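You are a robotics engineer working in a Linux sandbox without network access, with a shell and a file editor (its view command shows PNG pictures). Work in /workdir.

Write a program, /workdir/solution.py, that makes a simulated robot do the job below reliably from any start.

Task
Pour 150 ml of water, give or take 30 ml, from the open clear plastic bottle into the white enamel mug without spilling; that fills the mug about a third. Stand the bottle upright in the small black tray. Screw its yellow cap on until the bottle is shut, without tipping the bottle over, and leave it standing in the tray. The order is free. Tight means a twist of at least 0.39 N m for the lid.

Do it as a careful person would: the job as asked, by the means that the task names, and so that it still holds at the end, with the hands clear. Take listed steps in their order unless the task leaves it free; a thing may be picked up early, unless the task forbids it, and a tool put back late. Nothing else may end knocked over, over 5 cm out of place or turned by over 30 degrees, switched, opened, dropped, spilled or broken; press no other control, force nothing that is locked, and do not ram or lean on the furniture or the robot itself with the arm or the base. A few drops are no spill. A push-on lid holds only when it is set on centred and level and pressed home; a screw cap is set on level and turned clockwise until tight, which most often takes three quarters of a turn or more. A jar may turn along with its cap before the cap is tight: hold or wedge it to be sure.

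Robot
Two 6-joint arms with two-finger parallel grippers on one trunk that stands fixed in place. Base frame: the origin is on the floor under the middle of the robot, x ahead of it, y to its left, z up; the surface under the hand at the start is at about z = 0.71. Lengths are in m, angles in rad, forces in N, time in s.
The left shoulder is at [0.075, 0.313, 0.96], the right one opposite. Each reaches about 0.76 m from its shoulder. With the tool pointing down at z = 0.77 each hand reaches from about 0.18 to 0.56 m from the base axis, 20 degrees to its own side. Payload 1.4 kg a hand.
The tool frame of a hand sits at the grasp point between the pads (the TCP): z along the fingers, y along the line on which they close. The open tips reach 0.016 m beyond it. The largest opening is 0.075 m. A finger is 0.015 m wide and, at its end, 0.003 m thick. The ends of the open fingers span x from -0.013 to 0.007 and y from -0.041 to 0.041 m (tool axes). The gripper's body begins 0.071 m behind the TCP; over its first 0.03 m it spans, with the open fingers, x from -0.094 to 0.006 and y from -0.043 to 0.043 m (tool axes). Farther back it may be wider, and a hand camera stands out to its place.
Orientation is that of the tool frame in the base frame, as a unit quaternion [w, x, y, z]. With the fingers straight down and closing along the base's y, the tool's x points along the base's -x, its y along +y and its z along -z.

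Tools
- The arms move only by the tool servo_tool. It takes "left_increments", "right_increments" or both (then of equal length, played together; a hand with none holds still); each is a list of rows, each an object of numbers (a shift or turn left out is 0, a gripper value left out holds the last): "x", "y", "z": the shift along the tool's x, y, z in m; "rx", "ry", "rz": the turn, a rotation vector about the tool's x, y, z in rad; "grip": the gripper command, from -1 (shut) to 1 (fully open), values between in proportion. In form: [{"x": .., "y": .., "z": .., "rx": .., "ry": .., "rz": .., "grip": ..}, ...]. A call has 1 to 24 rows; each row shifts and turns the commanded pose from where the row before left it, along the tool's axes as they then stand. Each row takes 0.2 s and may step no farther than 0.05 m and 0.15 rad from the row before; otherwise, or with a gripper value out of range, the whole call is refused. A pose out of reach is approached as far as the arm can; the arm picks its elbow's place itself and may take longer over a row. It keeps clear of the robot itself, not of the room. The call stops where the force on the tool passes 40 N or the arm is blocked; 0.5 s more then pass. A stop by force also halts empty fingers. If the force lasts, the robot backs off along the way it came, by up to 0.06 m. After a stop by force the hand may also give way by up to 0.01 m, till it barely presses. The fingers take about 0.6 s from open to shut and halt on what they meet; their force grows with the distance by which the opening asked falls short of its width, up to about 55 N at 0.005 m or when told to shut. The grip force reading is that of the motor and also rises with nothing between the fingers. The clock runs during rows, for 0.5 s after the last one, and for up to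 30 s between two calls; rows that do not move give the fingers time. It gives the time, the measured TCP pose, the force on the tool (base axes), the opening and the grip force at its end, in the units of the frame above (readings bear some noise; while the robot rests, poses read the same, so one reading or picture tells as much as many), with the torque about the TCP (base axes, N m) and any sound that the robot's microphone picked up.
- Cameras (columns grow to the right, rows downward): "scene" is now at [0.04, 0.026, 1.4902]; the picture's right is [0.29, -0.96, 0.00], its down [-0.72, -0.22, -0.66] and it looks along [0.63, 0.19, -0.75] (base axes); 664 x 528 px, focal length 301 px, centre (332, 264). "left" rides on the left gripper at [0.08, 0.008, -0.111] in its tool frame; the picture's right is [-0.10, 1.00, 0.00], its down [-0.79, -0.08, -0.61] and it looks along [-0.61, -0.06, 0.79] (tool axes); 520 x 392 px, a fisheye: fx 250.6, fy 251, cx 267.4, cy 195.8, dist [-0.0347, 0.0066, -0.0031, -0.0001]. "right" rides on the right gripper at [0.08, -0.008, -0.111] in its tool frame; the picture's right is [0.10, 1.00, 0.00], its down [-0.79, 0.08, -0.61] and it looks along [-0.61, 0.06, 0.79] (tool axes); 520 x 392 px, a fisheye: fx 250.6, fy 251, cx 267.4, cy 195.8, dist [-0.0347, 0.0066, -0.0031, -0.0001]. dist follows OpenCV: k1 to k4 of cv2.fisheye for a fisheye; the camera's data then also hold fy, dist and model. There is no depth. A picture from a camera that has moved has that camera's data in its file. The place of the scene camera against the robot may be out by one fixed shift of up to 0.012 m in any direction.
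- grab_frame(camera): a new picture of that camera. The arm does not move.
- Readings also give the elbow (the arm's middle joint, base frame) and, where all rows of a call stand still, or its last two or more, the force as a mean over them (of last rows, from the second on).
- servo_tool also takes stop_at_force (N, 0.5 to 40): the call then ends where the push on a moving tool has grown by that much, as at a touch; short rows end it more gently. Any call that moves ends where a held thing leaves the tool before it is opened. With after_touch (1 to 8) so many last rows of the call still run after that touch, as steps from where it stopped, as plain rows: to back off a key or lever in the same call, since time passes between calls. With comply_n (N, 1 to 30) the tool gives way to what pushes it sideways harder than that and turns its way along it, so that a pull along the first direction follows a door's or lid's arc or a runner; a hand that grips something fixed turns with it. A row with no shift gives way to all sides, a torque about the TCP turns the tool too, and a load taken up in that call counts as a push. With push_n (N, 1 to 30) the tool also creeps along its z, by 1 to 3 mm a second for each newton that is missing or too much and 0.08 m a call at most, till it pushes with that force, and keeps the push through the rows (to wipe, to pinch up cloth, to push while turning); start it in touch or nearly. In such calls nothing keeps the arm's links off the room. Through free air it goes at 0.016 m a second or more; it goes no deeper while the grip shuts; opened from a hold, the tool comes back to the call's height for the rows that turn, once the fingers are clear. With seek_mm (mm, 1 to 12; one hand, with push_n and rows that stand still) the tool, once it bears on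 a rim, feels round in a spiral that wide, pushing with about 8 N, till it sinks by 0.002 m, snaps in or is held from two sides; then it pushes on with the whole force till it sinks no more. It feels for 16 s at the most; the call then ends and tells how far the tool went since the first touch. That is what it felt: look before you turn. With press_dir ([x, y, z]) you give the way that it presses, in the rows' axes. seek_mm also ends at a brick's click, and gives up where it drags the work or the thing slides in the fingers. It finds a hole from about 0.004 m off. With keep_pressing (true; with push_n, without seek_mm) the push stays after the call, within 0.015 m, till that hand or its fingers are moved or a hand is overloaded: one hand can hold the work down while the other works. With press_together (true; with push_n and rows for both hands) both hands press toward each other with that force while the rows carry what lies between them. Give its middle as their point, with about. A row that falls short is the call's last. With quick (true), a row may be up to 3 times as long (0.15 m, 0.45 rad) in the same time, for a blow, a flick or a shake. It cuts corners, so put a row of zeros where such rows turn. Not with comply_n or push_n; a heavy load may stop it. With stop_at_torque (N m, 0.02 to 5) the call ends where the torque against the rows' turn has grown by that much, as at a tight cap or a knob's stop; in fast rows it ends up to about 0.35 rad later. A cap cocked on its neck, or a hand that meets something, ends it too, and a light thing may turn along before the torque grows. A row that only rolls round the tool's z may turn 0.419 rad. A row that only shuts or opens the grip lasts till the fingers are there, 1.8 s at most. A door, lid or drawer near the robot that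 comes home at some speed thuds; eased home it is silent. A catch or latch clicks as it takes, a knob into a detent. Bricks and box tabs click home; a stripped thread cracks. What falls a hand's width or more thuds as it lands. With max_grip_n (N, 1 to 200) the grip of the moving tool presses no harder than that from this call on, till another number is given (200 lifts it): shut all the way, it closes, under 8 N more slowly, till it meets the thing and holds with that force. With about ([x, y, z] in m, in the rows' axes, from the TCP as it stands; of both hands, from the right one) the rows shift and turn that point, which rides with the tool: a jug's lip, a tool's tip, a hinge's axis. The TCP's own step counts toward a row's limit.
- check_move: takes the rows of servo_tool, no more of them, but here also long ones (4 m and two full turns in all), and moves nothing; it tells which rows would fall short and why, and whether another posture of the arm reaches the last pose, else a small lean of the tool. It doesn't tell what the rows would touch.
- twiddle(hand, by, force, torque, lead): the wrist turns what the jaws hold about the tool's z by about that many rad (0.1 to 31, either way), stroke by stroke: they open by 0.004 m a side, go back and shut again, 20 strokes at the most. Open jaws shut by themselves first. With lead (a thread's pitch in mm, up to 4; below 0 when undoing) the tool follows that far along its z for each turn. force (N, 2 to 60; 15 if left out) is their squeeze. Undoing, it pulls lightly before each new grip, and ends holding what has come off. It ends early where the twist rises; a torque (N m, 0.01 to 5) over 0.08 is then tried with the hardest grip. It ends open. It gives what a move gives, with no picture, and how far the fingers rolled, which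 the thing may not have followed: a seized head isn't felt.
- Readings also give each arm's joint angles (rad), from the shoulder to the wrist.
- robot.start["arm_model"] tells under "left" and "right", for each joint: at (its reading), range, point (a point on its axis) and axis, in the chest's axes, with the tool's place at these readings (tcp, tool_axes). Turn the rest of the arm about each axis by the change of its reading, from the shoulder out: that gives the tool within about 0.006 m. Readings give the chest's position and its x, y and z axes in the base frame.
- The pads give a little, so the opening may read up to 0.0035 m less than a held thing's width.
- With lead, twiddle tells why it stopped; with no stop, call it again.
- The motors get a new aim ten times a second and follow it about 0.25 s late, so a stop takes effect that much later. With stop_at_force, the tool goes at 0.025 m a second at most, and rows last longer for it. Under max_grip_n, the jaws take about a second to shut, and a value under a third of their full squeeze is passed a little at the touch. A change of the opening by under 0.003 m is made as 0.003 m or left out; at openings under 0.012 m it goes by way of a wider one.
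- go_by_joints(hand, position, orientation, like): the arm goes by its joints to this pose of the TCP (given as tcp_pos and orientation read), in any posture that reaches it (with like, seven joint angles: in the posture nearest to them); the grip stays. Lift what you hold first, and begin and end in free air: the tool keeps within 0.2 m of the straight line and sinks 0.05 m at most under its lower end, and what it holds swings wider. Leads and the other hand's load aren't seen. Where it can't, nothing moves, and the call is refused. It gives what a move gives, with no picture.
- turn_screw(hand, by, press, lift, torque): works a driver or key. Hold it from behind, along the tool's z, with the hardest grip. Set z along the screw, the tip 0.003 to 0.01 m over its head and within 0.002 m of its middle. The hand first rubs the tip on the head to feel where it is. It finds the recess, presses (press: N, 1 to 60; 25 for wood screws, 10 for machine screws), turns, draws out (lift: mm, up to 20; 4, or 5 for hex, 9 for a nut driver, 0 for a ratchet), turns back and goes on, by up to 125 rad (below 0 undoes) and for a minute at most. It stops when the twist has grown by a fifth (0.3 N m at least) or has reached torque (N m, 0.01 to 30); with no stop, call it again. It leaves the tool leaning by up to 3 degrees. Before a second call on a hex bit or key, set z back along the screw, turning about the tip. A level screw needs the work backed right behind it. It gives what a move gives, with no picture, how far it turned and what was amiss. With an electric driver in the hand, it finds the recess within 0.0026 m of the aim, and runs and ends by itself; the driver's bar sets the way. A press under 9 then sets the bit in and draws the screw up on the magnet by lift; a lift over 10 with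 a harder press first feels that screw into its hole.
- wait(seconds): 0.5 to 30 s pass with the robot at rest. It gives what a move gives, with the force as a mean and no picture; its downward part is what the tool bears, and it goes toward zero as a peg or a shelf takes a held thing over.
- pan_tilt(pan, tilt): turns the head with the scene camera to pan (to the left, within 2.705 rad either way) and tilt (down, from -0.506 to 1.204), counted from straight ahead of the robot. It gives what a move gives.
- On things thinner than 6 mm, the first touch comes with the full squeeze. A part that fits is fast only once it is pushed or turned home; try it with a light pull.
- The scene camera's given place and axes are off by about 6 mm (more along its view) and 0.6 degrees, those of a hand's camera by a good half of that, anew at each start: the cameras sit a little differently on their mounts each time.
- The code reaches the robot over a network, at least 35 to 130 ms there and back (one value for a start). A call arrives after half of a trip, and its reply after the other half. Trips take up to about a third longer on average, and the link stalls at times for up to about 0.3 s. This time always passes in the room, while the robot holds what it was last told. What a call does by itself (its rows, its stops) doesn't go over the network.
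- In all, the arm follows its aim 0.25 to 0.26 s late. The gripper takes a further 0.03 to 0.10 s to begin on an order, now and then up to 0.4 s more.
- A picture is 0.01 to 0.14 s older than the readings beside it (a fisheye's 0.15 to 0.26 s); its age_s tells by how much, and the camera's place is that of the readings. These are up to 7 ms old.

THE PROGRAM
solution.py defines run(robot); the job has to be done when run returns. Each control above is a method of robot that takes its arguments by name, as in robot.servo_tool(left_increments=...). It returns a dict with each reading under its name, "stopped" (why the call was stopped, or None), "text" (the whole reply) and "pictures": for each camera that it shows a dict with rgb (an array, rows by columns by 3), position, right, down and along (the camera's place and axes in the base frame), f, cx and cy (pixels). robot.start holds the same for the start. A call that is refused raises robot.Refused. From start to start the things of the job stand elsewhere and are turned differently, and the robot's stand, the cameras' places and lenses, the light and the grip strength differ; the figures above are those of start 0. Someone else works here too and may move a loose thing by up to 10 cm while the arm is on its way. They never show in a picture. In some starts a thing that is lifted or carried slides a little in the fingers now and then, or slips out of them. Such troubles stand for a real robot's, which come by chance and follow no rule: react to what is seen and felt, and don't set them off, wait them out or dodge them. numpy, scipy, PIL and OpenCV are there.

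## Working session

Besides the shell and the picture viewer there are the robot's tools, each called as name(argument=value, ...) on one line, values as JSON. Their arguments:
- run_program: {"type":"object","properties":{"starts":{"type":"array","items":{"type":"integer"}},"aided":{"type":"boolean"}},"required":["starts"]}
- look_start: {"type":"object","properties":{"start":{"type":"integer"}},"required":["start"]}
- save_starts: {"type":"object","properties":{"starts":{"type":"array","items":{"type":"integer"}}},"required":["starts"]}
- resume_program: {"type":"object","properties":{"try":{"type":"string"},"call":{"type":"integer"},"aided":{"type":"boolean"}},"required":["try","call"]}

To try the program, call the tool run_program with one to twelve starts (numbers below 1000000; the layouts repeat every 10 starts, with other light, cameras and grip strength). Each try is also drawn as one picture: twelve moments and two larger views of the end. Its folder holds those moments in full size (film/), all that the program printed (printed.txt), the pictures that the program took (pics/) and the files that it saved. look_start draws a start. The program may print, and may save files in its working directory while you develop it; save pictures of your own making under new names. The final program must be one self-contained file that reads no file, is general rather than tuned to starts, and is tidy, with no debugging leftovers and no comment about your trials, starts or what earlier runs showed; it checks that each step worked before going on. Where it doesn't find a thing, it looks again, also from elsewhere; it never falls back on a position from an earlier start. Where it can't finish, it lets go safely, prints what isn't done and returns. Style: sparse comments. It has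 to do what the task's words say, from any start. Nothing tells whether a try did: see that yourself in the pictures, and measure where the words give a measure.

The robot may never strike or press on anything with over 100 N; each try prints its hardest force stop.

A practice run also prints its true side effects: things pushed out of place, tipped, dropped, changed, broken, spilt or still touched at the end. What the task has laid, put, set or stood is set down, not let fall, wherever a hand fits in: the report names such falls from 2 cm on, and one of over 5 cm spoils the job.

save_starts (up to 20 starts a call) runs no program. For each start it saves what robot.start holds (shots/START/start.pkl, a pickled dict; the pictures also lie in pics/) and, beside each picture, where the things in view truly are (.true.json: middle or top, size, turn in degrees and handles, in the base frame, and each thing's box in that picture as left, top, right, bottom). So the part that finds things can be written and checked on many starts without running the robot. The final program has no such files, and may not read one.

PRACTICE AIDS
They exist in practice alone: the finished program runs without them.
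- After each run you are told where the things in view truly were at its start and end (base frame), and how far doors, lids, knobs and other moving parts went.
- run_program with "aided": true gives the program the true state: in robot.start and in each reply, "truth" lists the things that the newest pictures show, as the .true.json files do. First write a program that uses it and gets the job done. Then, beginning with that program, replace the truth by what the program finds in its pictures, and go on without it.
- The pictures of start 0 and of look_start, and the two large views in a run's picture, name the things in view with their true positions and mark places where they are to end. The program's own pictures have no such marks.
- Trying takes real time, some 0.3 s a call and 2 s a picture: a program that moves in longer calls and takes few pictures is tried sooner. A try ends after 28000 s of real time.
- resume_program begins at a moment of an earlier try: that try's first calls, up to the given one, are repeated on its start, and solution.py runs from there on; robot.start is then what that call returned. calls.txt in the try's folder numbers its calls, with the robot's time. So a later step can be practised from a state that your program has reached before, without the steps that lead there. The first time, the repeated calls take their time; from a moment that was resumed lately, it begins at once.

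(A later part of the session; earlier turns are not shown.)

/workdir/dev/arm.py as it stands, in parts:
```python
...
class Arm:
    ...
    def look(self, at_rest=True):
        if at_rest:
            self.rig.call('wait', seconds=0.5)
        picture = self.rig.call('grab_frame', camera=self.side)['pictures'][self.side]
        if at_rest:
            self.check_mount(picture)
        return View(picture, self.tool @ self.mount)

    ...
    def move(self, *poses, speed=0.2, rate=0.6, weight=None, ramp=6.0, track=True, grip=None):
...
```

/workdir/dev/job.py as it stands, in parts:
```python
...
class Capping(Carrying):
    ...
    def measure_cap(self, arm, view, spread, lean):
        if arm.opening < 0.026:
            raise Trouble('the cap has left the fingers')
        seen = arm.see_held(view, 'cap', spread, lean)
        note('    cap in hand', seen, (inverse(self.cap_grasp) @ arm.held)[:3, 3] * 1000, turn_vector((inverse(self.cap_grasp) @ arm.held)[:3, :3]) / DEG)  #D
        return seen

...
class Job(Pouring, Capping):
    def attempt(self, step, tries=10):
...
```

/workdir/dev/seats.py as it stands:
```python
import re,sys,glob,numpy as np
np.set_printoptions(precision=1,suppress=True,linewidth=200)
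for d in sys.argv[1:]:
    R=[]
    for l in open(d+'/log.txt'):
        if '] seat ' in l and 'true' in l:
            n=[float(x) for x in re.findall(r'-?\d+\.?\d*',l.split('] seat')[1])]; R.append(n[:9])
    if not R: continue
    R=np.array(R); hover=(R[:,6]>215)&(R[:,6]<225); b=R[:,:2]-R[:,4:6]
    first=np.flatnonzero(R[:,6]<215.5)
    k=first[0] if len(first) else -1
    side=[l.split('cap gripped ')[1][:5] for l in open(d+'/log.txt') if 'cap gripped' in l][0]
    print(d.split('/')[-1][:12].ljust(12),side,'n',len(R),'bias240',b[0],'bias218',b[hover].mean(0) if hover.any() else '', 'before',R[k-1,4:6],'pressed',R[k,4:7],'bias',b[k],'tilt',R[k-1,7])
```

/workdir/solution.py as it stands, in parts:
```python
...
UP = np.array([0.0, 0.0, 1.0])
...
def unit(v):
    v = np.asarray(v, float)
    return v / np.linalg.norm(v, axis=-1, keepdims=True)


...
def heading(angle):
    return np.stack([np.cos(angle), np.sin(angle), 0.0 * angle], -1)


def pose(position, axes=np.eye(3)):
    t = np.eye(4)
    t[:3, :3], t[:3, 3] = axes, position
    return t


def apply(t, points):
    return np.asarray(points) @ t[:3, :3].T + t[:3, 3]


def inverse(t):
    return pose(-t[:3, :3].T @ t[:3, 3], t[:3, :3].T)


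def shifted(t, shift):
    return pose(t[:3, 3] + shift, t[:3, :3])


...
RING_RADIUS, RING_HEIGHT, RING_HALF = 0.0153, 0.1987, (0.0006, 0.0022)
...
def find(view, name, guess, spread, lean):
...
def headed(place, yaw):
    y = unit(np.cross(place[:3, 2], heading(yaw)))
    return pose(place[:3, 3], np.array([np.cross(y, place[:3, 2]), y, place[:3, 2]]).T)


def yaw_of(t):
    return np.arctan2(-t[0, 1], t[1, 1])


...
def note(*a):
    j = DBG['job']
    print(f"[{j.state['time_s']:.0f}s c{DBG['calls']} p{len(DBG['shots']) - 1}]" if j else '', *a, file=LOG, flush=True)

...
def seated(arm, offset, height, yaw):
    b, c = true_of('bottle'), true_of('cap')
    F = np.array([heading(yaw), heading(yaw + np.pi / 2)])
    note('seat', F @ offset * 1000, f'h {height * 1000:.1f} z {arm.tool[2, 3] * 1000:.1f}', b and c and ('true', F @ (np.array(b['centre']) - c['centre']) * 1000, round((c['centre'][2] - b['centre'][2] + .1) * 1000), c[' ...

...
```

```bash
cd /workdir; cat dev/arm.py dev/dbg.py dev/e14.py dev/dims.py
```

```text
STIFFNESS = np.array([70.0, 70.0, 70.0, 11.0, 10.0, 10.0])
FRICTION_LAG = np.array([3.0, 9.0, 7.5, 7.0, 7.0, 5.0]) * 1e-3


def jacobian(base, q):
    frames = chain(base, q)
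    axes = np.array([UP] + [f[:3, k] for f, k in zip(frames, (1, 1, 1, 2, 0))])
    points = np.array([base] + [f[:3, 3] for f in frames[:5]])
    return np.c_[np.cross(axes, frames[-1][:3, 3] - points), axes].T


def gap(a, b):
    return np.linalg.norm(a[:3, 3] - b[:3, 3]), np.linalg.norm(turn_vector(a[:3, :3].T @ b[:3, :3]))


class Trouble(Exception):
    pass


class Arm:
    """Commands run ahead of the wanted pose by what the soft joints lose to friction and load."""

    def __init__(self, rig, side):
        self.rig, self.side, self.inward = rig, side, -1 if side == 'left' else 1
        shoulder = rig.state['arm_model'][side]['point'][0]
        self.base = self.read_base = np.array(rig.state['chest position']) + [shoulder[0], shoulder[1], 0.0]
        self.zero = np.zeros(6)
        self.aim = self.goal = self.tool
        self.lag, self.bias = np.zeros(6), np.zeros(6)
        self.weight, self.load_point, self.held = 0.0, np.zeros(3), None
        picture = rig.state['pictures'][side]
        self.given_mount = self.mount = inverse(self.tool) @ View(picture).place
        self.mount_support = 0.0
        self.check_mount(picture)

    def read(self, name):
        return self.rig.state[self.side + '_' + name]

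    @property
    def tool(self):
        w, x, y, z = self.read('orientation')
        read = pose(self.read('tcp_pos'), Rotation.from_quat([x, y, z, w]).as_matrix())
        return chain(self.base, joints_for(self.read_base, read)[0] + self.zero)[-1]

    @property
    def opening(self):
        return self.read('gripper_width')

    def align(self, seen, pivot, known, upright=False):
        """Corrects the readings so that a thing, as this hand has it, is at the known point (and upright)."""
        thing, goal = inverse(self.tool) @ seen, inverse(self.tool) @ self.goal
        for _ in range(2 * upright):
            spins = jacobian(self.base, self.joints(self.tool))[3:5, 3:]
            self.zero[3:] += np.linalg.pinv(spins) @ np.cross((self.tool @ thing)[:3, 2], UP)[:2]
        self.goal = self.tool @ goal
        self.shift_base(known - apply(self.tool @ thing, pivot * UP))
        note('align', self.side, (self.base - self.read_base) * 1000, self.zero[3:] / DEG)  #D
        return self.tool @ thing

    def shift_base(self, shift):
        self.base, self.aim, self.goal = self.base + shift, shifted(self.aim, shift), shifted(self.goal, shift)

    def check_mount(self, picture):
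        """The open fingertips show how the camera really sits on the hand."""
        if self.mount_support < 0.85 and self.opening > 0.074:
            fingers, support = locate(View(picture, self.given_mount), finger_outline, np.eye(4), 0.008, 0.006)
            note('mount', self.side, fingers[:3, 3] * 1000, support)  #D
            if support.mean() > max(self.mount_support, 0.55):
                self.mount, self.mount_support = inverse(fingers) @ self.given_mount, support.mean()

    def look(self, at_rest=True):
        if at_rest:
            self.rig.call('wait', seconds=0.5)
        picture = self.rig.call('grab_frame', camera=self.side)['pictures'][self.side]
        if at_rest:
            self.check_mount(picture)
        return View(picture, self.tool @ self.mount)

    def see_held(self, view, name, spread, lean):
        """Sees where the held thing now sits; it can only slide along the pads and turn between them."""
        held = find(view.within(self.tool), name, self.held, [spread, 0.002, spread], [0.012, lean, 0.012])
        if held is not None:
            x = unit(np.cross([0, 1, 0], held[:3, 2]))
            self.held = pose(held[:3, 3], np.array([x, np.cross(held[:3, 2], x), held[:3, 2]]).T)
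        return held is not None

    def balls(self):
        return arm_balls(self.base, self.tool, self.opening)

    def joints(self, t):
        return joints_for(self.base, t)[0]

    def bearing(self, p):
        return np.arctan2(p[1] - self.base[1], p[0] - self.base[0])

    def sag(self, q):
        lever = chain(self.base, q)[-1][:3, :3] @ self.load_point
        return jacobian(self.base, q).T @ np.r_[UP, np.cross(lever, UP)] / STIFFNESS

    def strain(self):
        return self.joints(self.aim) + self.zero - self.joints(self.tool) - self.lag

    def borne(self):
        sag = self.sag(self.joints(self.tool))
        return sag @ self.strain() / (sag @ sag)

    def move(self, *poses, speed=0.2, rate=0.6, weight=None, ramp=6.0, track=True, grip=None):
        last = self.tool if track else self.goal
        q = self.joints(last)
        if track:
            self.weight = self.borne() if self.weight else 0.0
            self.bias = self.strain() - self.weight * self.sag(q)
        weight = self.weight if weight is None else weight
        path = []
        for t in poses:
            far, turned = gap(last, t)
            turned = max(turned, *np.abs(self.joints(t) - self.joints(last))[:4])
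            count = int(np.ceil(max(far / speed, turned / rate, abs(weight - self.weight) / ramp, 1e-6) / 0.2))
            path += [blend(last, t, (k + 1) / count) for k in range(count)]
            last = t
        rows = []
        for t, load in zip(path, np.linspace(self.weight, weight, len(path) + 1)[1:]):
            step = self.joints(t) - q
            q = q + step
            self.lag = np.clip(self.lag + 5 * step, -FRICTION_LAG, FRICTION_LAG)
            self.bias = self.bias * np.exp(-np.abs(step).max() / 0.3)
            aim = q - self.zero + self.lag + self.bias + load * self.sag(q)
            rows += self.rows_to(chain(self.base, np.clip(aim, JOINT_LOW + 0.01, JOINT_HIGH - 0.01))[-1])
        self.goal, self.weight = last, weight
        if grip is not None:
            rows[0]['grip'] = grip
        self.play(rows)

    def rows_to(self, t):
        far, turned = gap(self.aim, t)
        count, start, rows = int(max(far / 0.049, turned / 0.149)) + 1, self.aim, []
        for k in range(count):
            ahead = blend(start, t, (k + 1) / count)
            step = inverse(self.aim) @ ahead
            rows.append(dict(zip(('x', 'y', 'z', 'rx', 'ry', 'rz'), np.r_[step[:3, 3], turn_vector(step[:3, :3])].tolist())))
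            self.aim = ahead
        return rows

    def play(self, rows, **options):
        for i in range(0, len(rows), 24):
            reply = self.rig.call('servo_tool', **{self.side + '_increments': rows[i:i + 24]}, **options)
            stop = reply['stopped'] or ''
            if stop or 'out of reach' in reply['text']:
                self.weight *= 'left the tool' not in stop
                q = self.joints(self.tool)
                self.lag, self.bias = np.clip(-self.weight * self.sag(q), -FRICTION_LAG, FRICTION_LAG), np.zeros(6)
                self.goal, self.aim = self.tool, chain(self.base, q - self.zero + self.lag + self.weight * self.sag(q))[-1]
                if stop or 'x' in rows[i]:
                    raise Trouble(f'the {self.side} arm {stop or "cannot get there"}')

    def settle(self, t, within=0.0015, tries=3):
        for _ in range(tries):
            far, turned = gap(self.tool, t)
            note(f'      settle {far * 1000:.1f}', (self.joints(t) - self.joints(self.tool)) * 1000, 'lead', (self.strain() + self.lag) * 1000, 'lag', self.lag * 1000)  #D
            if far + 0.05 * turned < within:
                break
            self.move(t, speed=0.05)
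        else:  #D
            note(f'      settle {gap(self.tool, t)[0] * 1000:.1f}', (self.joints(t) - self.joints(self.tool)) * 1000, 'lead', (self.strain() + self.lag) * 1000, 'lag', self.lag * 1000, 'end')  #D

    def relax(self, **options):
        self.move(pose(self.tool[:3, 3], self.goal[:3, :3]), weight=0.0, track=False, **options)

    def grip(self, value, **options):
        self.play([{'grip': value}], **options)


import pickle, traceback
np.set_printoptions(precision=2, suppress=True, linewidth=200)
DBG = dict(shots=[], truth={}, job=None, calls=0)
NAMES = dict({'held bottle': 'water bottle', 'capped bottle': 'water bottle', 'capped ring': 'water bottle'}, bottle='water bottle', label='water bottle', ring='water bottle', mug='enamel mug', cap='lid', tray='small tray')
_call = Job.call

def dbg_call(self, name, **a):
    DBG['job'] = self
    r = _call(self, name, **a)
    DBG['calls'] += 1
    if r.get('stopped') or r.get('sound'): note('!!', name, r.get('stopped'), r.get('sound'))
    if 'out of reach' in r['text']: note('!! short', [l for l in r['text'].split('\n') if 'out of reach' in l])
    for t in r.get('truth') or []: DBG['truth'][t['name']] = t
    if name == 'grab_frame':
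        side = a['camera']
        DBG['shots'].append(dict(tag='', camera=side, pic=r['pictures'][side], truth=r.get('truth'), fits=[], call=DBG['calls'],
                                 state={k: v for k, v in self.state.items() if k not in ('pictures', 'truth', 'text', 'arm_model')}))
    return r
Job.call = dbg_call

LOG = open('log.txt', 'w')
def note(*a):
    j = DBG['job']
    print(f"[{j.state['time_s']:.0f}s c{DBG['calls']} p{len(DBG['shots']) - 1}]" if j else '', *a, file=LOG, flush=True)

def true_of(name):
    return next((t for t in DBG['shots'][-1]['truth'] or [] if t['name'] == NAMES[name]), None)

def keep(view, name, place, guess=None):
    s = DBG['shots'][-1]; s['place'] = view.place; s['fits'].append((name, place, guess)); s['tag'] += name + ' '

def found(view, name, place, support, guess, strayed, spread, lean):
    keep(view, name, place, guess); DBG['shots'][-1].setdefault('args', []).append((name, guess, spread, lean, place, support))
    p = SHAPES[name][1] * UP
    note(' ', name, apply(place, p) * 1000, 'moved', (apply(place, p) - apply(guess, p)) * 1000, 'sup', support, f'stray {strayed:.1f}')

def scanned(view, name, place, score, support, hits):
    keep(view, name, place)
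    t = true_of(name)
    note('  scan', name, place[:2, 3] * 1000, f'score {score:.2f} sup {support:.2f}', t and 'err', t and (place[:2, 3] - t['centre'][:2]) * 1000)

def gauged(view, profile, heights, level, contrast):
    DBG['shots'][-1]['gauge'] = (profile, heights, level, contrast)
    note(f'    level {level * 1000:.1f} contrast {contrast:.3f}')

def tell(arm, tag, *more):
    t = DBG['truth'].get('water bottle')
    note(tag, arm.side, arm.tool[:3, 3] * 1000, 'err', (arm.tool[:3, 3] - arm.goal[:3, 3]) * 1000, f'W {arm.borne():.2f} lead {gap(arm.aim, arm.tool)[0] * 1000:.0f} w {arm.opening}', *more, t and ('true', t['centre'], t['tilt']))

def poured(arm, mug, job, side):
    b, m = true_of('bottle'), true_of('mug')
    felt = arm.tool @ arm.held
    lip = apply(felt, [0, side * LIP_RADIUS, BOTTLE_HEIGHT]) - mug[:3, 3]
    true = ''
    if b and m:
        ax = unit(felt[:3, 2] * [1, 1, 0]); t = b['tilt'] * DEG
        true = (np.array(b['centre']) + .1065 * (ax * np.sin(t) + UP * np.cos(t)) + LIP_RADIUS * (ax * np.cos(t) - UP * np.sin(t)) - (np.array(m['centre'][:2] + [TABLE]) - .0153 * heading(m['yaw'] * DEG))) * 1000
    note(f'tilt {job.tilt:.1f} read {np.arccos(felt[2, 2]) / DEG:.1f} true {b and b["tilt"]} lip', lip * 1000, 'true', true, f'W {arm.borne():.2f} lead {gap(arm.aim, arm.tool)[0] * 1000:.0f}')

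def seated(arm, offset, height, yaw):
    b, c = true_of('bottle'), true_of('cap')
    F = np.array([heading(yaw), heading(yaw + np.pi / 2)])
    note('seat', F @ offset * 1000, f'h {height * 1000:.1f} z {arm.tool[2, 3] * 1000:.1f}', b and c and ('true', F @ (np.array(b['centre']) - c['centre']) * 1000, round((c['centre'][2] - b['centre'][2] + .1) * 1000), c['tilt'], b['tilt']))

def screwed(arm, holder, total, twist, excess):
    note(f'screw {total / DEG:.0f} T {twist} ex {excess:.2f} hold {holder.read("wrist_torque")[2]} w {arm.opening} z {arm.tool[2, 3] * 1000:.1f}')

_run = run
def run(robot):
    try:
        _run(robot)
    finally:
        pickle.dump(DBG['shots'], open('shots.pkl', 'wb'))

# exercise the rare branches: put the cap down again; take a crooked cap off
INJ = set()
_measure = Job.measure_cap
def measure_cap(self, arm, view, spread, lean):
    seen = _measure(self, arm, view, spread, lean)
    if lean == 0.15 and 'down' not in INJ:
        INJ.add('down'); note('INJECT cap slid'); return False
    return seen
Job.measure_cap = measure_cap
_read = Arm.read
def read(self, name):
    v = _read(self, name)
    if name == 'wrist_torque' and self is self.rig.screwer and self.rig.cap_on and self.rig.screwed > 1.7 and 'crooked' not in INJ:
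        INJ.add('crooked'); note('INJECT crooked'); return [0, 0, 0.9]
    return v
Arm.read = read

TABLE = 0.71
BOTTLE_RADIUS, BOTTLE_HEIGHT, LABEL_FOOT, LABEL_LINE, SQUEEZED = 0.0327, 0.213, 0.0618, 0.1108, 0.961
RING_RADIUS, RING_HEIGHT, RING_HALF = 0.0153, 0.1987, (0.0006, 0.0022)
MUG_RIM, RIM_HALF, MUG_WALL, MUG_HEIGHT = 0.043, 0.0016, 0.0406, 0.08
MUG_BORE, MUG_FLOOR = 0.0393, 0.003
CAP_RADIUS, CAP_TOP, CAP_HEIGHT, CAP_SEAT = 0.0158, 0.0152, 0.0127, 0.205
TRAY_HALF, TRAY_HEIGHT, TRAY_WALL, TRAY_FLOOR = (0.075, 0.065), 0.03, 0.0035, 0.0035
FINGER_EDGES = (((0.003, 0.0375, 0.0148), (-0.004, 0.0375, 0.0148)),
                ((-0.008, 0.0376, 0.0124), (-0.037, 0.0401, -0.0112)),
                ((0.005, 0.0417, 0.0128), (0.005, 0.045, -0.0052)))
```

```bash
cd /workdir; ls runs | cut -c1-3 | uniq -c | tr '\n' ' '; python3 dev/seats.py runs/02[5-9]* runs/03[0-3]* 2>&1 | cut -c1-170; grep -n -A38 "def seat_cap" bak/job_024.py
```

```text
      1 002       1 003       1 004       1 005       2 006       1 007       1 008       1 009       1 010       1 011       1 012       1 013       1 014       1 015       1 016       1 017       1 018       1 019       1 020       1 021       1 022       6 023       8 024       1 025       6 026       5 027       6 028       2 029       1 030       1 031      10 032       1 033       6 034       6 035       4 036 Traceback (most recent call last):
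  File "/workdir/dev/seats.py", line 5, in <module>
    for l in open(d+'/log.txt'):
             ~~~~^^^^^^^^^^^^^^
FileNotFoundError: [Errno 2] No such file or directory: 'runs/025_start2/log.txt'
357:    def seat_cap(self, arm, yaw):
358-        """Sets the cap on the neck and turns it until it sinks into the thread."""
359-        def over(height, turned=0.0):
360-            return shifted(headed(bottle, yaw + turned) @ pose(height * UP), trim) @ inverse(arm.held)
361-
362-        def miss():
363-            view = arm.look()
364-            self.measure_cap(arm, view, 0.002, 0.015)
365-            cap = arm.tool @ arm.held
366-            ring = find(view, 'ring', bottle, 0.008, 0.01)
367-            if ring is None:
368-                raise Trouble('cannot see the neck under the cap')
369-            offset = apply(ring, RING_HEIGHT * UP) - cap[:3, 3]
370-            up = offset @ bottle[:3, 2]
371-            seated(arm, offset - up * bottle[:3, 2], RING_HEIGHT - up, yaw)  #D
372-            return offset - up * bottle[:3, 2], RING_HEIGHT - up
373-
374-        bottle, trim = self.things['bottle'], np.zeros(3)
375-        self.travel(arm, shifted(over(0.255), -0.11 * heading(yaw)))
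376-        view = arm.look()
377-        self.measure_cap(arm, view, 0.008, 0.08)
378-        bottle = find(view, 'bottle', bottle, 0.035, 0.05)
379-        if bottle is None:
380-            raise Trouble('cannot see the bottle to cap it')
381-        arm.move(over(0.24), speed=0.08)
382-        offset, height = miss()
383-        bottle = shifted(bottle, offset - (height - 0.24) * UP + (arm.tool @ arm.held)[:3, 3] - (over(0.24) @ arm.held)[:3, 3])
384-        for nudge in (0, 0.002, -0.002, 0, 0.004, -0.004):
385-            for _ in range(4):
386-                arm.bias = np.zeros(6)
387-                arm.move(over(0.232, 0.25), speed=0.06, track=False)
388-                arm.move(over(0.218), speed=0.03, rate=0.4, track=False)
389-                offset, height = miss()
390-                offset = offset + nudge * heading(yaw)
391-                trim = trim + offset * (0.5 if np.linalg.norm(offset) < 0.001 else 0.9) - 0.7 * (height - 0.218) * UP
392-                if np.linalg.norm(offset) < 0.0013:
393-                    break
394-            arm.move(over(0.211, -0.05), speed=0.02, track=False, weight=-2.5)
395-            for turned in (0.35, 0.65):
```

```bash
cd /workdir; python3 dev/seats.py $(for d in runs/02[3-9]* runs/03[0-3]*; do [ -f $d/log.txt ] && echo $d; done) 2>&1 | cut -c1-170; for d in runs/01[4-9]* runs/02[0-2]*; do echo $d; cat $d/printed.txt $d/log.txt 2>/dev/null | grep -i "seat" | head -12 | cut -c1-150; done
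```

```text
023_start3   left  n 4 bias240 [1.4 1. ] bias218 [ 2.6 -0.3] before [4.2 9. ] pressed [ -2.6   1.2 215. ] bias [2.2 0.4] tilt 1.0
024_start4   right n 5 bias240 [ 3.2 -0.1] bias218 [4.3 0.6] before [-7.8  1.8] pressed [ -2.5   1.4 214. ] bias [ 3.3 -0.1] tilt 3.0
024_start5   right n 14 bias240 [16.  -2.2] bias218 [11.3 -2. ] before [-18.7   0.4] pressed [-14.3   3.6 213. ] bias [14.5 -1.6] tilt 2.0
024_start7   left  n 9 bias240 [-1.7  0.6] bias218 [-0.4  0.2] before [0. 0.] pressed [ -1.3  -4.  213. ] bias [-0.7  1.2] tilt 1.0
026_start1   left  n 3 bias240 [4.2 0.5] bias218  before [ 0.6 11. ] pressed [ -3.   -0.1 214. ] bias [3.6 0.1] tilt 2.0
026_start5   right n 12 bias240 [ 4.6 -0.4] bias218 [ 4.7 -1.2] before [-0.6  0.8] pressed [  5.8   1.6 214. ] bias [ 4.6 -0.4] tilt 6.0
026_start8   left  n 3 bias240 [3.3 0.4] bias218  before [1.6 1.6] pressed [ -0.9  -0.3 212. ] bias [ 2.2 -0. ] tilt 0.0
026_start9   left  n 4 bias240 [ 2.7 -0.1] bias218 [ 3.8 -0.4] before [-1.8  6.8] pressed [ -3.   -0.3 214. ] bias [ 5.2 -0.5] tilt 1.0
027_start1   left  n 4 bias240 [1.7 0.1] bias218  before [1. 1.] pressed [ -0.   2. 213.] bias [ 4.  -0.6] tilt 2.0
027_start2   left  n 3 bias240 [2.6 0.6] bias218  before [-7.7 -2.4] pressed [ -3.   -0.5 215. ] bias [ 3.2 -0.3] tilt 1.0
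027_start5   right n 17 bias240 [3.9 0.6] bias218 [2.4 0.3] before [-10.8  -3. ] pressed [ -3.1   0.7 213. ] bias [2.7 1.3] tilt 3.0
027_start6   left  n 4 bias240 [ 0.1 -0.3] bias218 [1.  0.6] before [-1.  -0.2] pressed [  0.   0. 207.] bias [0.  0.3] tilt 0.0
028_start20  left  n 3 bias240 [2.9 0.5] bias218  before [-8.6  2.4] pressed [ -2.8  -1.6 214. ] bias [2.5 0.5] tilt 3.0
028_start23  left  n 4 bias240 [0.3 1.1] bias218 [ 2.5 -0.5] before [-4.9  4.6] pressed [  0.   0. 214.] bias [ 2.1 -0. ] tilt 2.0
028_start24  right n 15 bias240 [ 4.2 -0.8] bias218 [ 4.4 -0. ] before [-7.9 -1.4] pressed [ -5.1  -0.5 212. ] bias [ 5.5 -1. ] tilt 3.0
028_start27  left  n 6 bias240 [1.4 0.2] bias218 [ 3.  -0.7] before [-6.3 -3.2] pressed [  0.   0. 215.] bias [ 2.9 -0.5] tilt 2.0
028_start29  left  n 5 bias240 [1.5 0.4] bias218 [ 2.9 -0.3] before [-6.3  2.3] pressed [ -1.   -0.1 215. ] bias [ 3.  -0.5] tilt 2.0
028_start31  left  n 7 bias240 [4.4 0.8] bias218 [ 5.  -0.4] before [-8.  -0.1] pressed [ -4.   -0.1 214. ] bias [ 5.5 -0.4] tilt 1.0
032_start30  left  n 5 bias240 [1.4 0.3] bias218 [1.3 0.6] before [-7.2  0.7] pressed [ -1.8  -1.4 212. ] bias [0.7 0.3] tilt 3.0
032_start32  left  n 5 bias240 [ 3.1 -0.5] bias218 [ 3.5 -0.5] before [-10.8  -2.1] pressed [ -1.   -0.2 215. ] bias [ 4.4 -0.9] tilt 2.0
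032_start33  left  n 3 bias240 [0.9 1.2] bias218  before [-5.4  5.4] pressed [ -1.3   0.6 214. ] bias [1.8 0.1] tilt 2.0
032_start34  right n 4 bias240 [ 3.1 -1.4] bias218 [2.4 0.5] before [-8.5 -5. ] pressed [ -1.   -0.1 210. ] bias [ 1.9 -1.1] tilt 4.0
032_start35  right n 4 bias240 [3.3 1. ] bias218  before [-9.9 -1.2] pressed [ -4.8  -1.6 212. ] bias [4.4 0.9] tilt 3.0
032_start37  left  n 4 bias240 [-0.7 -0. ] bias218 [ 0.7 -0.9] before [3.1 0.5] pressed [  0.   0. 215.] bias [ 0.2 -0.2] tilt 2.0
032_start38  left  n 3 bias240 [3.9 0.3] bias218  before [-1.4 -5.2] pressed [  0.1  -1.  206. ] bias [0.5 1. ] tilt 1.0
032_start39  left  n 6 bias240 [ 1.9 -0.2] bias218 [ 3.1 -1.1] before [0.2 2.2] pressed [ -3.   2. 214.] bias [ 3.  -0.1] tilt 1.0
032_start41  left  n 27 bias240 [1.3 0.5] bias218 [ 3.5 -0.3] before [-3.   0.9] pressed [ -2.2   4.9 214. ] bias [ 1.7 -1.5] tilt 1.0
runs/014_start0
runs/015_start0
runs/016_start0
runs/017_start0
runs/018_start0
runs/019_start0
runs/020_start0
runs/021_start0
runs/022_start0
[207s c177 p60] seat [4.45 2.98] h 237.6 z 967.7 ('true', array([2.56, 2.54]), 238, 1, 0)
[211s c181 p61] seat [2.12 0.01] h 213.1 z 943.5 ('true', array([-0.98, -0.19]), 213, 1, 0)
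[215s c185 p62] seat [-0.71 -1.11] h 216.5 z 946.9 ('true', array([-2.75, -1.56]), 216, 1, 0)
[219s c189 p63] seat [0.04 0.36] h 217.2 z 947.5 ('true', array([-1.96, -0.39]), 217, 1, 0)
[223s c193 p64] seat [ 1.85 -0.97] h 205.9 z 936.3 ('true', array([ 0.19, -0.98]), 206, 1, 0)
```

```bash
cd /workdir; cp dev/job.py bak/job_036.py; cp dev/arm.py bak/arm_036.py; cat dev/mk.sh; cat > dev/e15.py <<'EOF'

# seat experiment: cap only
def seat_cap(self, arm, bottle, yaw):
    def over(height, turned=0.0):
        return shifted(headed(bottle, yaw + turned), height * UP + trim) @ inverse(arm.held)

    def miss(tag=''):
        view = arm.look()
        self.measure_cap(arm, view, 0.002, 0.015)
        ring = find(view, 'ring', bottle, 0.008, 0.01)
        offset = apply(ring, RING_HEIGHT * UP) - 0.0025 * heading(yaw_of(arm.tool)) - (arm.tool @ arm.held)[:3, 3]
        ray = unit(apply(ring, RING_HEIGHT * UP) - view.eye)
        note('STEP', tag, 'slope', ray[2] / np.hypot(*ray[:2]))
        seated(arm, offset * [1, 1, 0], RING_HEIGHT - offset[2], yaw)
        return offset * [1, 1, 0], RING_HEIGHT - offset[2]

    trim = np.zeros(3)
    arm.move(over(0.24), speed=0.08)
    offset, height = miss('high')
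    bottle = pose((arm.tool @ arm.held)[:3, 3] + offset - height * UP)
    for rnd in range(3):
        for _ in range(4):
            arm.bias = np.zeros(6)
            arm.move(over(0.232, 0.25), speed=0.06, track=False)
            arm.move(over(0.219), speed=0.03, rate=0.4, track=False)
            offset, height = miss('hover')
            off_centre = np.linalg.norm(offset)
            if off_centre < 0.001:
                break
            trim = trim + offset * 0.9 - 0.7 * (height - 0.219) * UP
        for tag, h, turned, w in (('straight', 0.206, 0, 0.0), ('press', 0.206, 0, -2.0), ('turn.1', 0.206, 0.1, -2.0), ('turn.2', 0.206, 0.2, -2.0)):
            arm.move(over(h, -turned), speed=0.02, rate=0.4, track=False, weight=w)
            offset, height = miss(tag)
            if height < 0.208:
                break
        arm.move(over(0.232, -turned), speed=0.04, weight=0.0, track=False)
        miss('lifted')
    raise SystemExit
Job.seat_cap = seat_cap
def run(robot):
    job = Job(robot)
    try:
        job.attempt(job.close_bottle)
    except SystemExit:
        pass
EOF
sh dev/mk.sh dev/e15.py; tail -3 solution.py
```

```text
cd /workdir; cat dev/base.py dev/dims.py dev/cam.py dev/vis.py dev/find.py dev/arm.py dev/room.py dev/job.py dev/dbg.py $1 > solution.py; python3 -c "import ast;ast.parse(open('solution.py').read())"
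        job.attempt(job.close_bottle)
    except SystemExit:
        pass
```

run_program(starts=[70,73,77,67,41,24], aided=true)

```text
start 70: the program ran to its end; ended at 219 s after 164 calls; force stops 0; side effects: water bottle/cap is still touched; picture: runs/037_start70/film.png
truly, at the start (base frame, m): water bottle middle [0.539, 0.193, 0.816], turned -158.0 degrees; enamel mug middle [0.624, -0.088, 0.75], turned -89.0 degrees; small tray middle [0.489, -0.07, 0.725], turned 99.0 degrees; scrap scale tare button middle [0.429, -0.32, 0.729], slid to -0.0 (shut 0.0, open 0.002); scrap scale middle [0.515, -0.265, 0.719], turned -90.0 degrees; finished copper bundle middle [0.5, -0.46, 0.737], turned -105.0 degrees; copper bin middle [0.52, -0.455, 0.752], turned -90.0 degrees; finished copper bundle middle [0.585, -0.45, 0.737], turned -80.0 degrees; copper wire ball middle [0.421, 0.487, 0.728], turned -62.0 degrees; plain winding frame middle [0.5, 0.581, 0.791], turned -53.0 degrees; plastic bin middle [0.52, -0.625, 0.752], turned -90.0 degrees; nearly stripped stator middle [0.533, 0.606, 0.791], turned -53.0 degrees; pliers handle middle [0.769, -0.212, 0.721], turned to 0.0 degrees (shut 0.0, open 32.0); copper wire middle [0.557, 0.544, 0.771]; terminal winding frame middle [0.566, 0.631, 0.792], turned -53.0 degrees; lid middle [0.62, 0.03, 0.716], turned -90.0 degrees
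truly, at the end (base frame, m): water bottle middle [0.474, -0.052, 0.82], turned -176.0 degrees; enamel mug middle [0.624, -0.088, 0.75], turned -89.0 degrees; small tray middle [0.49, -0.071, 0.725], turned 99.0 degrees; lid middle [0.319, 0.392, 1.012], turned -60.0 degrees; scrap scale tare button middle [0.429, -0.32, 0.729], slid to -0.0 (shut 0.0, open 0.002); copper wire ball middle [0.421, 0.487, 0.728], turned -62.0 degrees; finished copper bundle middle [0.5, -0.46, 0.737], turned -105.0 degrees; copper bin middle [0.52, -0.455, 0.752], turned -90.0 degrees; plain winding frame middle [0.5, 0.581, 0.791], turned -53.0 degrees; copper wire middle [0.557, 0.544, 0.771]; scrap scale middle [0.515, -0.265, 0.719], turned -90.0 degrees; nearly stripped stator middle [0.533, 0.606, 0.791], turned -53.0 degrees; finished copper bundle middle [0.585, -0.45, 0.737], turned -80.0 degrees; terminal winding frame middle [0.566, 0.631, 0.792], turned -53.0 degrees; plastic bin middle [0.52, -0.625, 0.752], turned -90.0 degrees
truly, parts that move: scrap scale tare button slides from 0 (shut) to 2 (open) mm: -0 at the start, -0 to -0 on the way, -0 at the end; pliers handle turns from 0 (shut) to 32 (open) degrees: 0 at the start, 0 to 0 on the way, 0 at the end

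start 73: the program ran to its end; ended at 233 s after 190 calls; force stops 0; side effects: water bottle/cap is still touched; picture: runs/037_start73/film.png
truly, at the start (base frame, m): water bottle middle [0.538, 0.203, 0.816], turned 133.0 degrees; enamel mug middle [0.687, -0.024, 0.75], turned -93.0 degrees; small tray middle [0.516, 0.005, 0.725], turned -34.0 degrees; scrap scale tare button middle [0.479, -0.27, 0.729], slid to -0.0 (shut 0.0, open 0.002); finished copper bundle middle [0.55, -0.41, 0.737], turned -105.0 degrees; scrap scale middle [0.565, -0.215, 0.719], turned -90.0 degrees; copper bin middle [0.57, -0.405, 0.752], turned -90.0 degrees; finished copper bundle middle [0.635, -0.4, 0.737], turned -80.0 degrees; plastic bin middle [0.57, -0.575, 0.752], turned -90.0 degrees
truly, at the end (base frame, m): water bottle middle [0.512, 0.003, 0.82], turned -164.0 degrees; enamel mug middle [0.687, -0.024, 0.75], turned -93.0 degrees; small tray middle [0.516, 0.006, 0.725], turned -34.0 degrees; lid middle [0.315, 0.402, 1.005], turned -77.0 degrees; scrap scale tare button middle [0.479, -0.27, 0.729], slid to -0.0 (shut 0.0, open 0.002); copper wire ball middle [0.471, 0.537, 0.728], turned -62.0 degrees; finished copper bundle middle [0.55, -0.41, 0.737], turned -105.0 degrees; copper bin middle [0.57, -0.405, 0.752], turned -90.0 degrees; plain winding frame middle [0.55, 0.631, 0.791], turned -53.0 degrees; plastic bin middle [0.57, -0.575, 0.752], turned -90.0 degrees; finished copper bundle middle [0.635, -0.4, 0.737], turned -80.0 degrees; scrap scale middle [0.565, -0.215, 0.719], turned -90.0 degrees; copper wire middle [0.607, 0.594, 0.771]; nearly stripped stator middle [0.583, 0.656, 0.791], turned -53.0 degrees
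truly, parts that move: scrap scale tare button slides from 0 (shut) to 2 (open) mm: -0 at the start, -0 to -0 on the way, -0 at the end; pliers handle turns from 0 (shut) to 32 (open) degrees: 0 at the start, 0 to 0 on the way, 0 at the end

start 77: the program ran to its end; ended at 298 s after 233 calls; force stops 0; side effects: water bottle/cap is still touched; picture: runs/037_start77/film.png
truly, at the start (base frame, m): water bottle middle [0.533, 0.28, 0.816], turned 174.0 degrees; enamel mug middle [0.72, -0.045, 0.75], turned -90.0 degrees; small tray middle [0.525, 0.017, 0.725], turned 59.0 degrees; scrap scale tare button middle [0.479, -0.27, 0.729], slid to -0.0 (shut 0.0, open 0.002); finished copper bundle middle [0.55, -0.41, 0.737], turned -105.0 degrees; scrap scale middle [0.565, -0.215, 0.719], turned -90.0 degrees; copper bin middle [0.57, -0.405, 0.752], turned -90.0 degrees; finished copper bundle middle [0.635, -0.4, 0.737], turned -80.0 degrees; plastic bin middle [0.57, -0.575, 0.752], turned -90.0 degrees; copper wire ball middle [0.471, 0.537, 0.728], turned -62.0 degrees; plain winding frame middle [0.55, 0.631, 0.791], turned -53.0 degrees
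truly, at the end (base frame, m): water bottle middle [0.517, 0.023, 0.82], turned 145.0 degrees; enamel mug middle [0.72, -0.045, 0.75], turned -90.0 degrees; small tray middle [0.525, 0.016, 0.725], turned 59.0 degrees; lid middle [0.343, 0.39, 1.014], turned -58.0 degrees; scrap scale tare button middle [0.479, -0.27, 0.729], slid to -0.0 (shut 0.0, open 0.002); finished copper bundle middle [0.55, -0.41, 0.737], turned -105.0 degrees; copper wire ball middle [0.471, 0.537, 0.728], turned -62.0 degrees; copper bin middle [0.57, -0.405, 0.752], turned -90.0 degrees; plain winding frame middle [0.55, 0.631, 0.791], turned -53.0 degrees; plastic bin middle [0.57, -0.575, 0.752], turned -90.0 degrees; finished copper bundle middle [0.635, -0.4, 0.737], turned -80.0 degrees; scrap scale middle [0.565, -0.215, 0.719], turned -90.0 degrees; copper wire middle [0.607, 0.594, 0.771]; nearly stripped stator middle [0.583, 0.656, 0.791], turned -53.0 degrees
truly, parts that move: scrap scale tare button slides from 0 (shut) to 2 (open) mm: -0 at the start, -0 to -0 on the way, -0 at the end; pliers handle turns from 0 (shut) to 32 (open) degrees: 0 at the start, 0 to 0 on the way, 0 at the end
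Trouble: the right arm stopped in row 7 (right hand): the held thing left the tool; the commanded pose is now the measured one.
Trouble: the right arm cannot get there.

start 67: the program ran to its end; ended at 233 s after 172 calls; force stops 0; side effects: water bottle/cap is still touched; picture: runs/037_start67/film.png
truly, at the start (base frame, m): water bottle middle [0.533, 0.28, 0.816], turned 174.0 degrees; enamel mug middle [0.72, -0.045, 0.75], turned -90.0 degrees; small tray middle [0.525, 0.017, 0.725], turned 59.0 degrees; scrap scale tare button middle [0.479, -0.27, 0.729], slid to -0.0 (shut 0.0, open 0.002); finished copper bundle middle [0.55, -0.41, 0.737], turned -105.0 degrees; scrap scale middle [0.565, -0.215, 0.719], turned -90.0 degrees; copper bin middle [0.57, -0.405, 0.752], turned -90.0 degrees; finished copper bundle middle [0.635, -0.4, 0.737], turned -80.0 degrees; plastic bin middle [0.57, -0.575, 0.752], turned -90.0 degrees; copper wire ball middle [0.471, 0.537, 0.728], turned -62.0 degrees; plain winding frame middle [0.55, 0.631, 0.791], turned -53.0 degrees
truly, at the end (base frame, m): water bottle middle [0.513, 0.032, 0.82], turned 174.0 degrees; enamel mug middle [0.72, -0.045, 0.75], turned -90.0 degrees; small tray middle [0.525, 0.017, 0.725], turned 59.0 degrees; lid middle [0.326, 0.406, 1.011], turned -53.0 degrees; scrap scale tare button middle [0.479, -0.27, 0.729], slid to -0.0 (shut 0.0, open 0.002); copper wire ball middle [0.471, 0.537, 0.728], turned -62.0 degrees; finished copper bundle middle [0.55, -0.41, 0.737], turned -105.0 degrees; copper bin middle [0.57, -0.405, 0.752], turned -90.0 degrees; plain winding frame middle [0.55, 0.631, 0.791], turned -53.0 degrees; plastic bin middle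 [0.57, -0.575, 0.752], turned -90.0 degrees; finished copper bundle middle [0.635, -0.4, 0.737], turned -80.0 degrees; scrap scale middle [0.565, -0.215, 0.719], turned -90.0 degrees; copper wire middle [0.607, 0.594, 0.771]; nearly stripped stator middle [0.583, 0.656, 0.791], turned -53.0 degrees
truly, parts that move: scrap scale tare button slides from 0 (shut) to 2 (open) mm: -0 at the start, -0 to -0 on the way, -0 at the end; pliers handle turns from 0 (shut) to 32 (open) degrees: 0 at the start, 0 to 0 on the way, 0 at the end

start 41: the program ran to its end; ended at 222 s after 171 calls; force stops 0; side effects: water bottle/cap is still touched; picture: runs/037_start41/film.png
truly, at the start (base frame, m): water bottle middle [0.521, 0.209, 0.816], turned -91.0 degrees; enamel mug middle [0.72, -0.045, 0.75], turned -90.0 degrees; small tray middle [0.523, 0.005, 0.725], turned 9.0 degrees; scrap scale tare button middle [0.479, -0.27, 0.729], slid to -0.0 (shut 0.0, open 0.002); finished copper bundle middle [0.55, -0.41, 0.737], turned -105.0 degrees; scrap scale middle [0.565, -0.215, 0.719], turned -90.0 degrees; copper bin middle [0.57, -0.405, 0.752], turned -90.0 degrees; finished copper bundle middle [0.635, -0.4, 0.737], turned -80.0 degrees; plastic bin middle [0.57, -0.575, 0.752], turned -90.0 degrees; copper wire ball middle [0.471, 0.537, 0.728], turned -62.0 degrees; plain winding frame middle [0.55, 0.631, 0.791], turned -53.0 degrees
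truly, at the end (base frame, m): water bottle middle [0.528, 0.012, 0.82], turned -168.0 degrees; enamel mug middle [0.72, -0.045, 0.75], turned -90.0 degrees; small tray middle [0.524, 0.005, 0.725], turned 9.0 degrees; lid middle [0.334, 0.4, 1.011], turned -77.0 degrees; scrap scale tare button middle [0.479, -0.27, 0.729], slid to -0.0 (shut 0.0, open 0.002); copper wire ball middle [0.471, 0.537, 0.728], turned -62.0 degrees; finished copper bundle middle [0.55, -0.41, 0.737], turned -105.0 degrees; copper bin middle [0.57, -0.405, 0.752], turned -90.0 degrees; plain winding frame middle [0.55, 0.631, 0.791], turned -53.0 degrees; plastic bin middle [0.57, -0.575, 0.752], turned -90.0 degrees; finished copper bundle middle [0.635, -0.4, 0.737], turned -80.0 degrees; scrap scale middle [0.565, -0.215, 0.719], turned -90.0 degrees; copper wire middle [0.607, 0.594, 0.771]; nearly stripped stator middle [0.583, 0.656, 0.791], turned -53.0 degrees
truly, parts that move: scrap scale tare button slides from 0 (shut) to 2 (open) mm: -0 at the start, -0 to -0 on the way, -0 at the end; pliers handle turns from 0 (shut) to 32 (open) degrees: 0 at the start, 0 to 0 on the way, 0 at the end

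start 24: the program ran to its end; ended at 209 s after 170 calls; force stops 0; side effects: water bottle/cap is still touched; picture: runs/037_start24/film.png
truly, at the start (base frame, m): water bottle middle [0.651, -0.007, 0.816], turned 175.0 degrees; enamel mug middle [0.72, -0.195, 0.75], turned -90.0 degrees; small tray middle [0.507, 0.011, 0.725], turned -1.0 degrees; copper wire ball middle [0.471, 0.387, 0.728], turned -62.0 degrees; scrap scale tare button middle [0.479, -0.42, 0.729], slid to -0.0 (shut 0.0, open 0.002); scrap scale middle [0.565, -0.365, 0.719], turned -90.0 degrees; plain winding frame middle [0.55, 0.481, 0.791], turned -53.0 degrees; copper wire middle [0.607, 0.444, 0.771]; nearly stripped stator middle [0.583, 0.506, 0.791], turned -53.0 degrees; terminal winding frame middle [0.616, 0.531, 0.792], turned -53.0 degrees; finished copper bundle middle [0.55, -0.56, 0.737], turned -105.0 degrees; copper bin middle [0.57, -0.555, 0.752], turned -90.0 degrees; finished copper bundle middle [0.635, -0.55, 0.737], turned -80.0 degrees; lid middle [0.67, -0.07, 0.716], turned -90.0 degrees
truly, at the end (base frame, m): water bottle middle [0.487, -0.002, 0.82], turned -156.0 degrees; enamel mug middle [0.72, -0.195, 0.75], turned -90.0 degrees; small tray middle [0.508, 0.011, 0.725], turned -1.0 degrees; lid middle [0.322, -0.391, 1.01], turned -145.0 degrees; copper wire ball middle [0.471, 0.387, 0.728], turned -62.0 degrees; scrap scale tare button middle [0.479, -0.42, 0.729], slid to -0.0 (shut 0.0, open 0.002); plain winding frame middle [0.55, 0.481, 0.791], turned -53.0 degrees; nearly stripped stator middle [0.583, 0.506, 0.791], turned -53.0 degrees; copper wire middle [0.607, 0.444, 0.771]; terminal winding frame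 middle [0.616, 0.531, 0.792], turned -53.0 degrees; scrap scale middle [0.565, -0.365, 0.719], turned -90.0 degrees; finished copper bundle middle [0.55, -0.56, 0.737], turned -105.0 degrees; copper bin middle [0.57, -0.555, 0.752], turned -90.0 degrees
truly, parts that move: scrap scale tare button slides from 0 (shut) to 2 (open) mm: -0 at the start, -0 to -0 on the way, -0 at the end; pliers handle turns from 0 (shut) to 32 (open) degrees: 0 at the start, 0 to 0 on the way, 0 at the end
```

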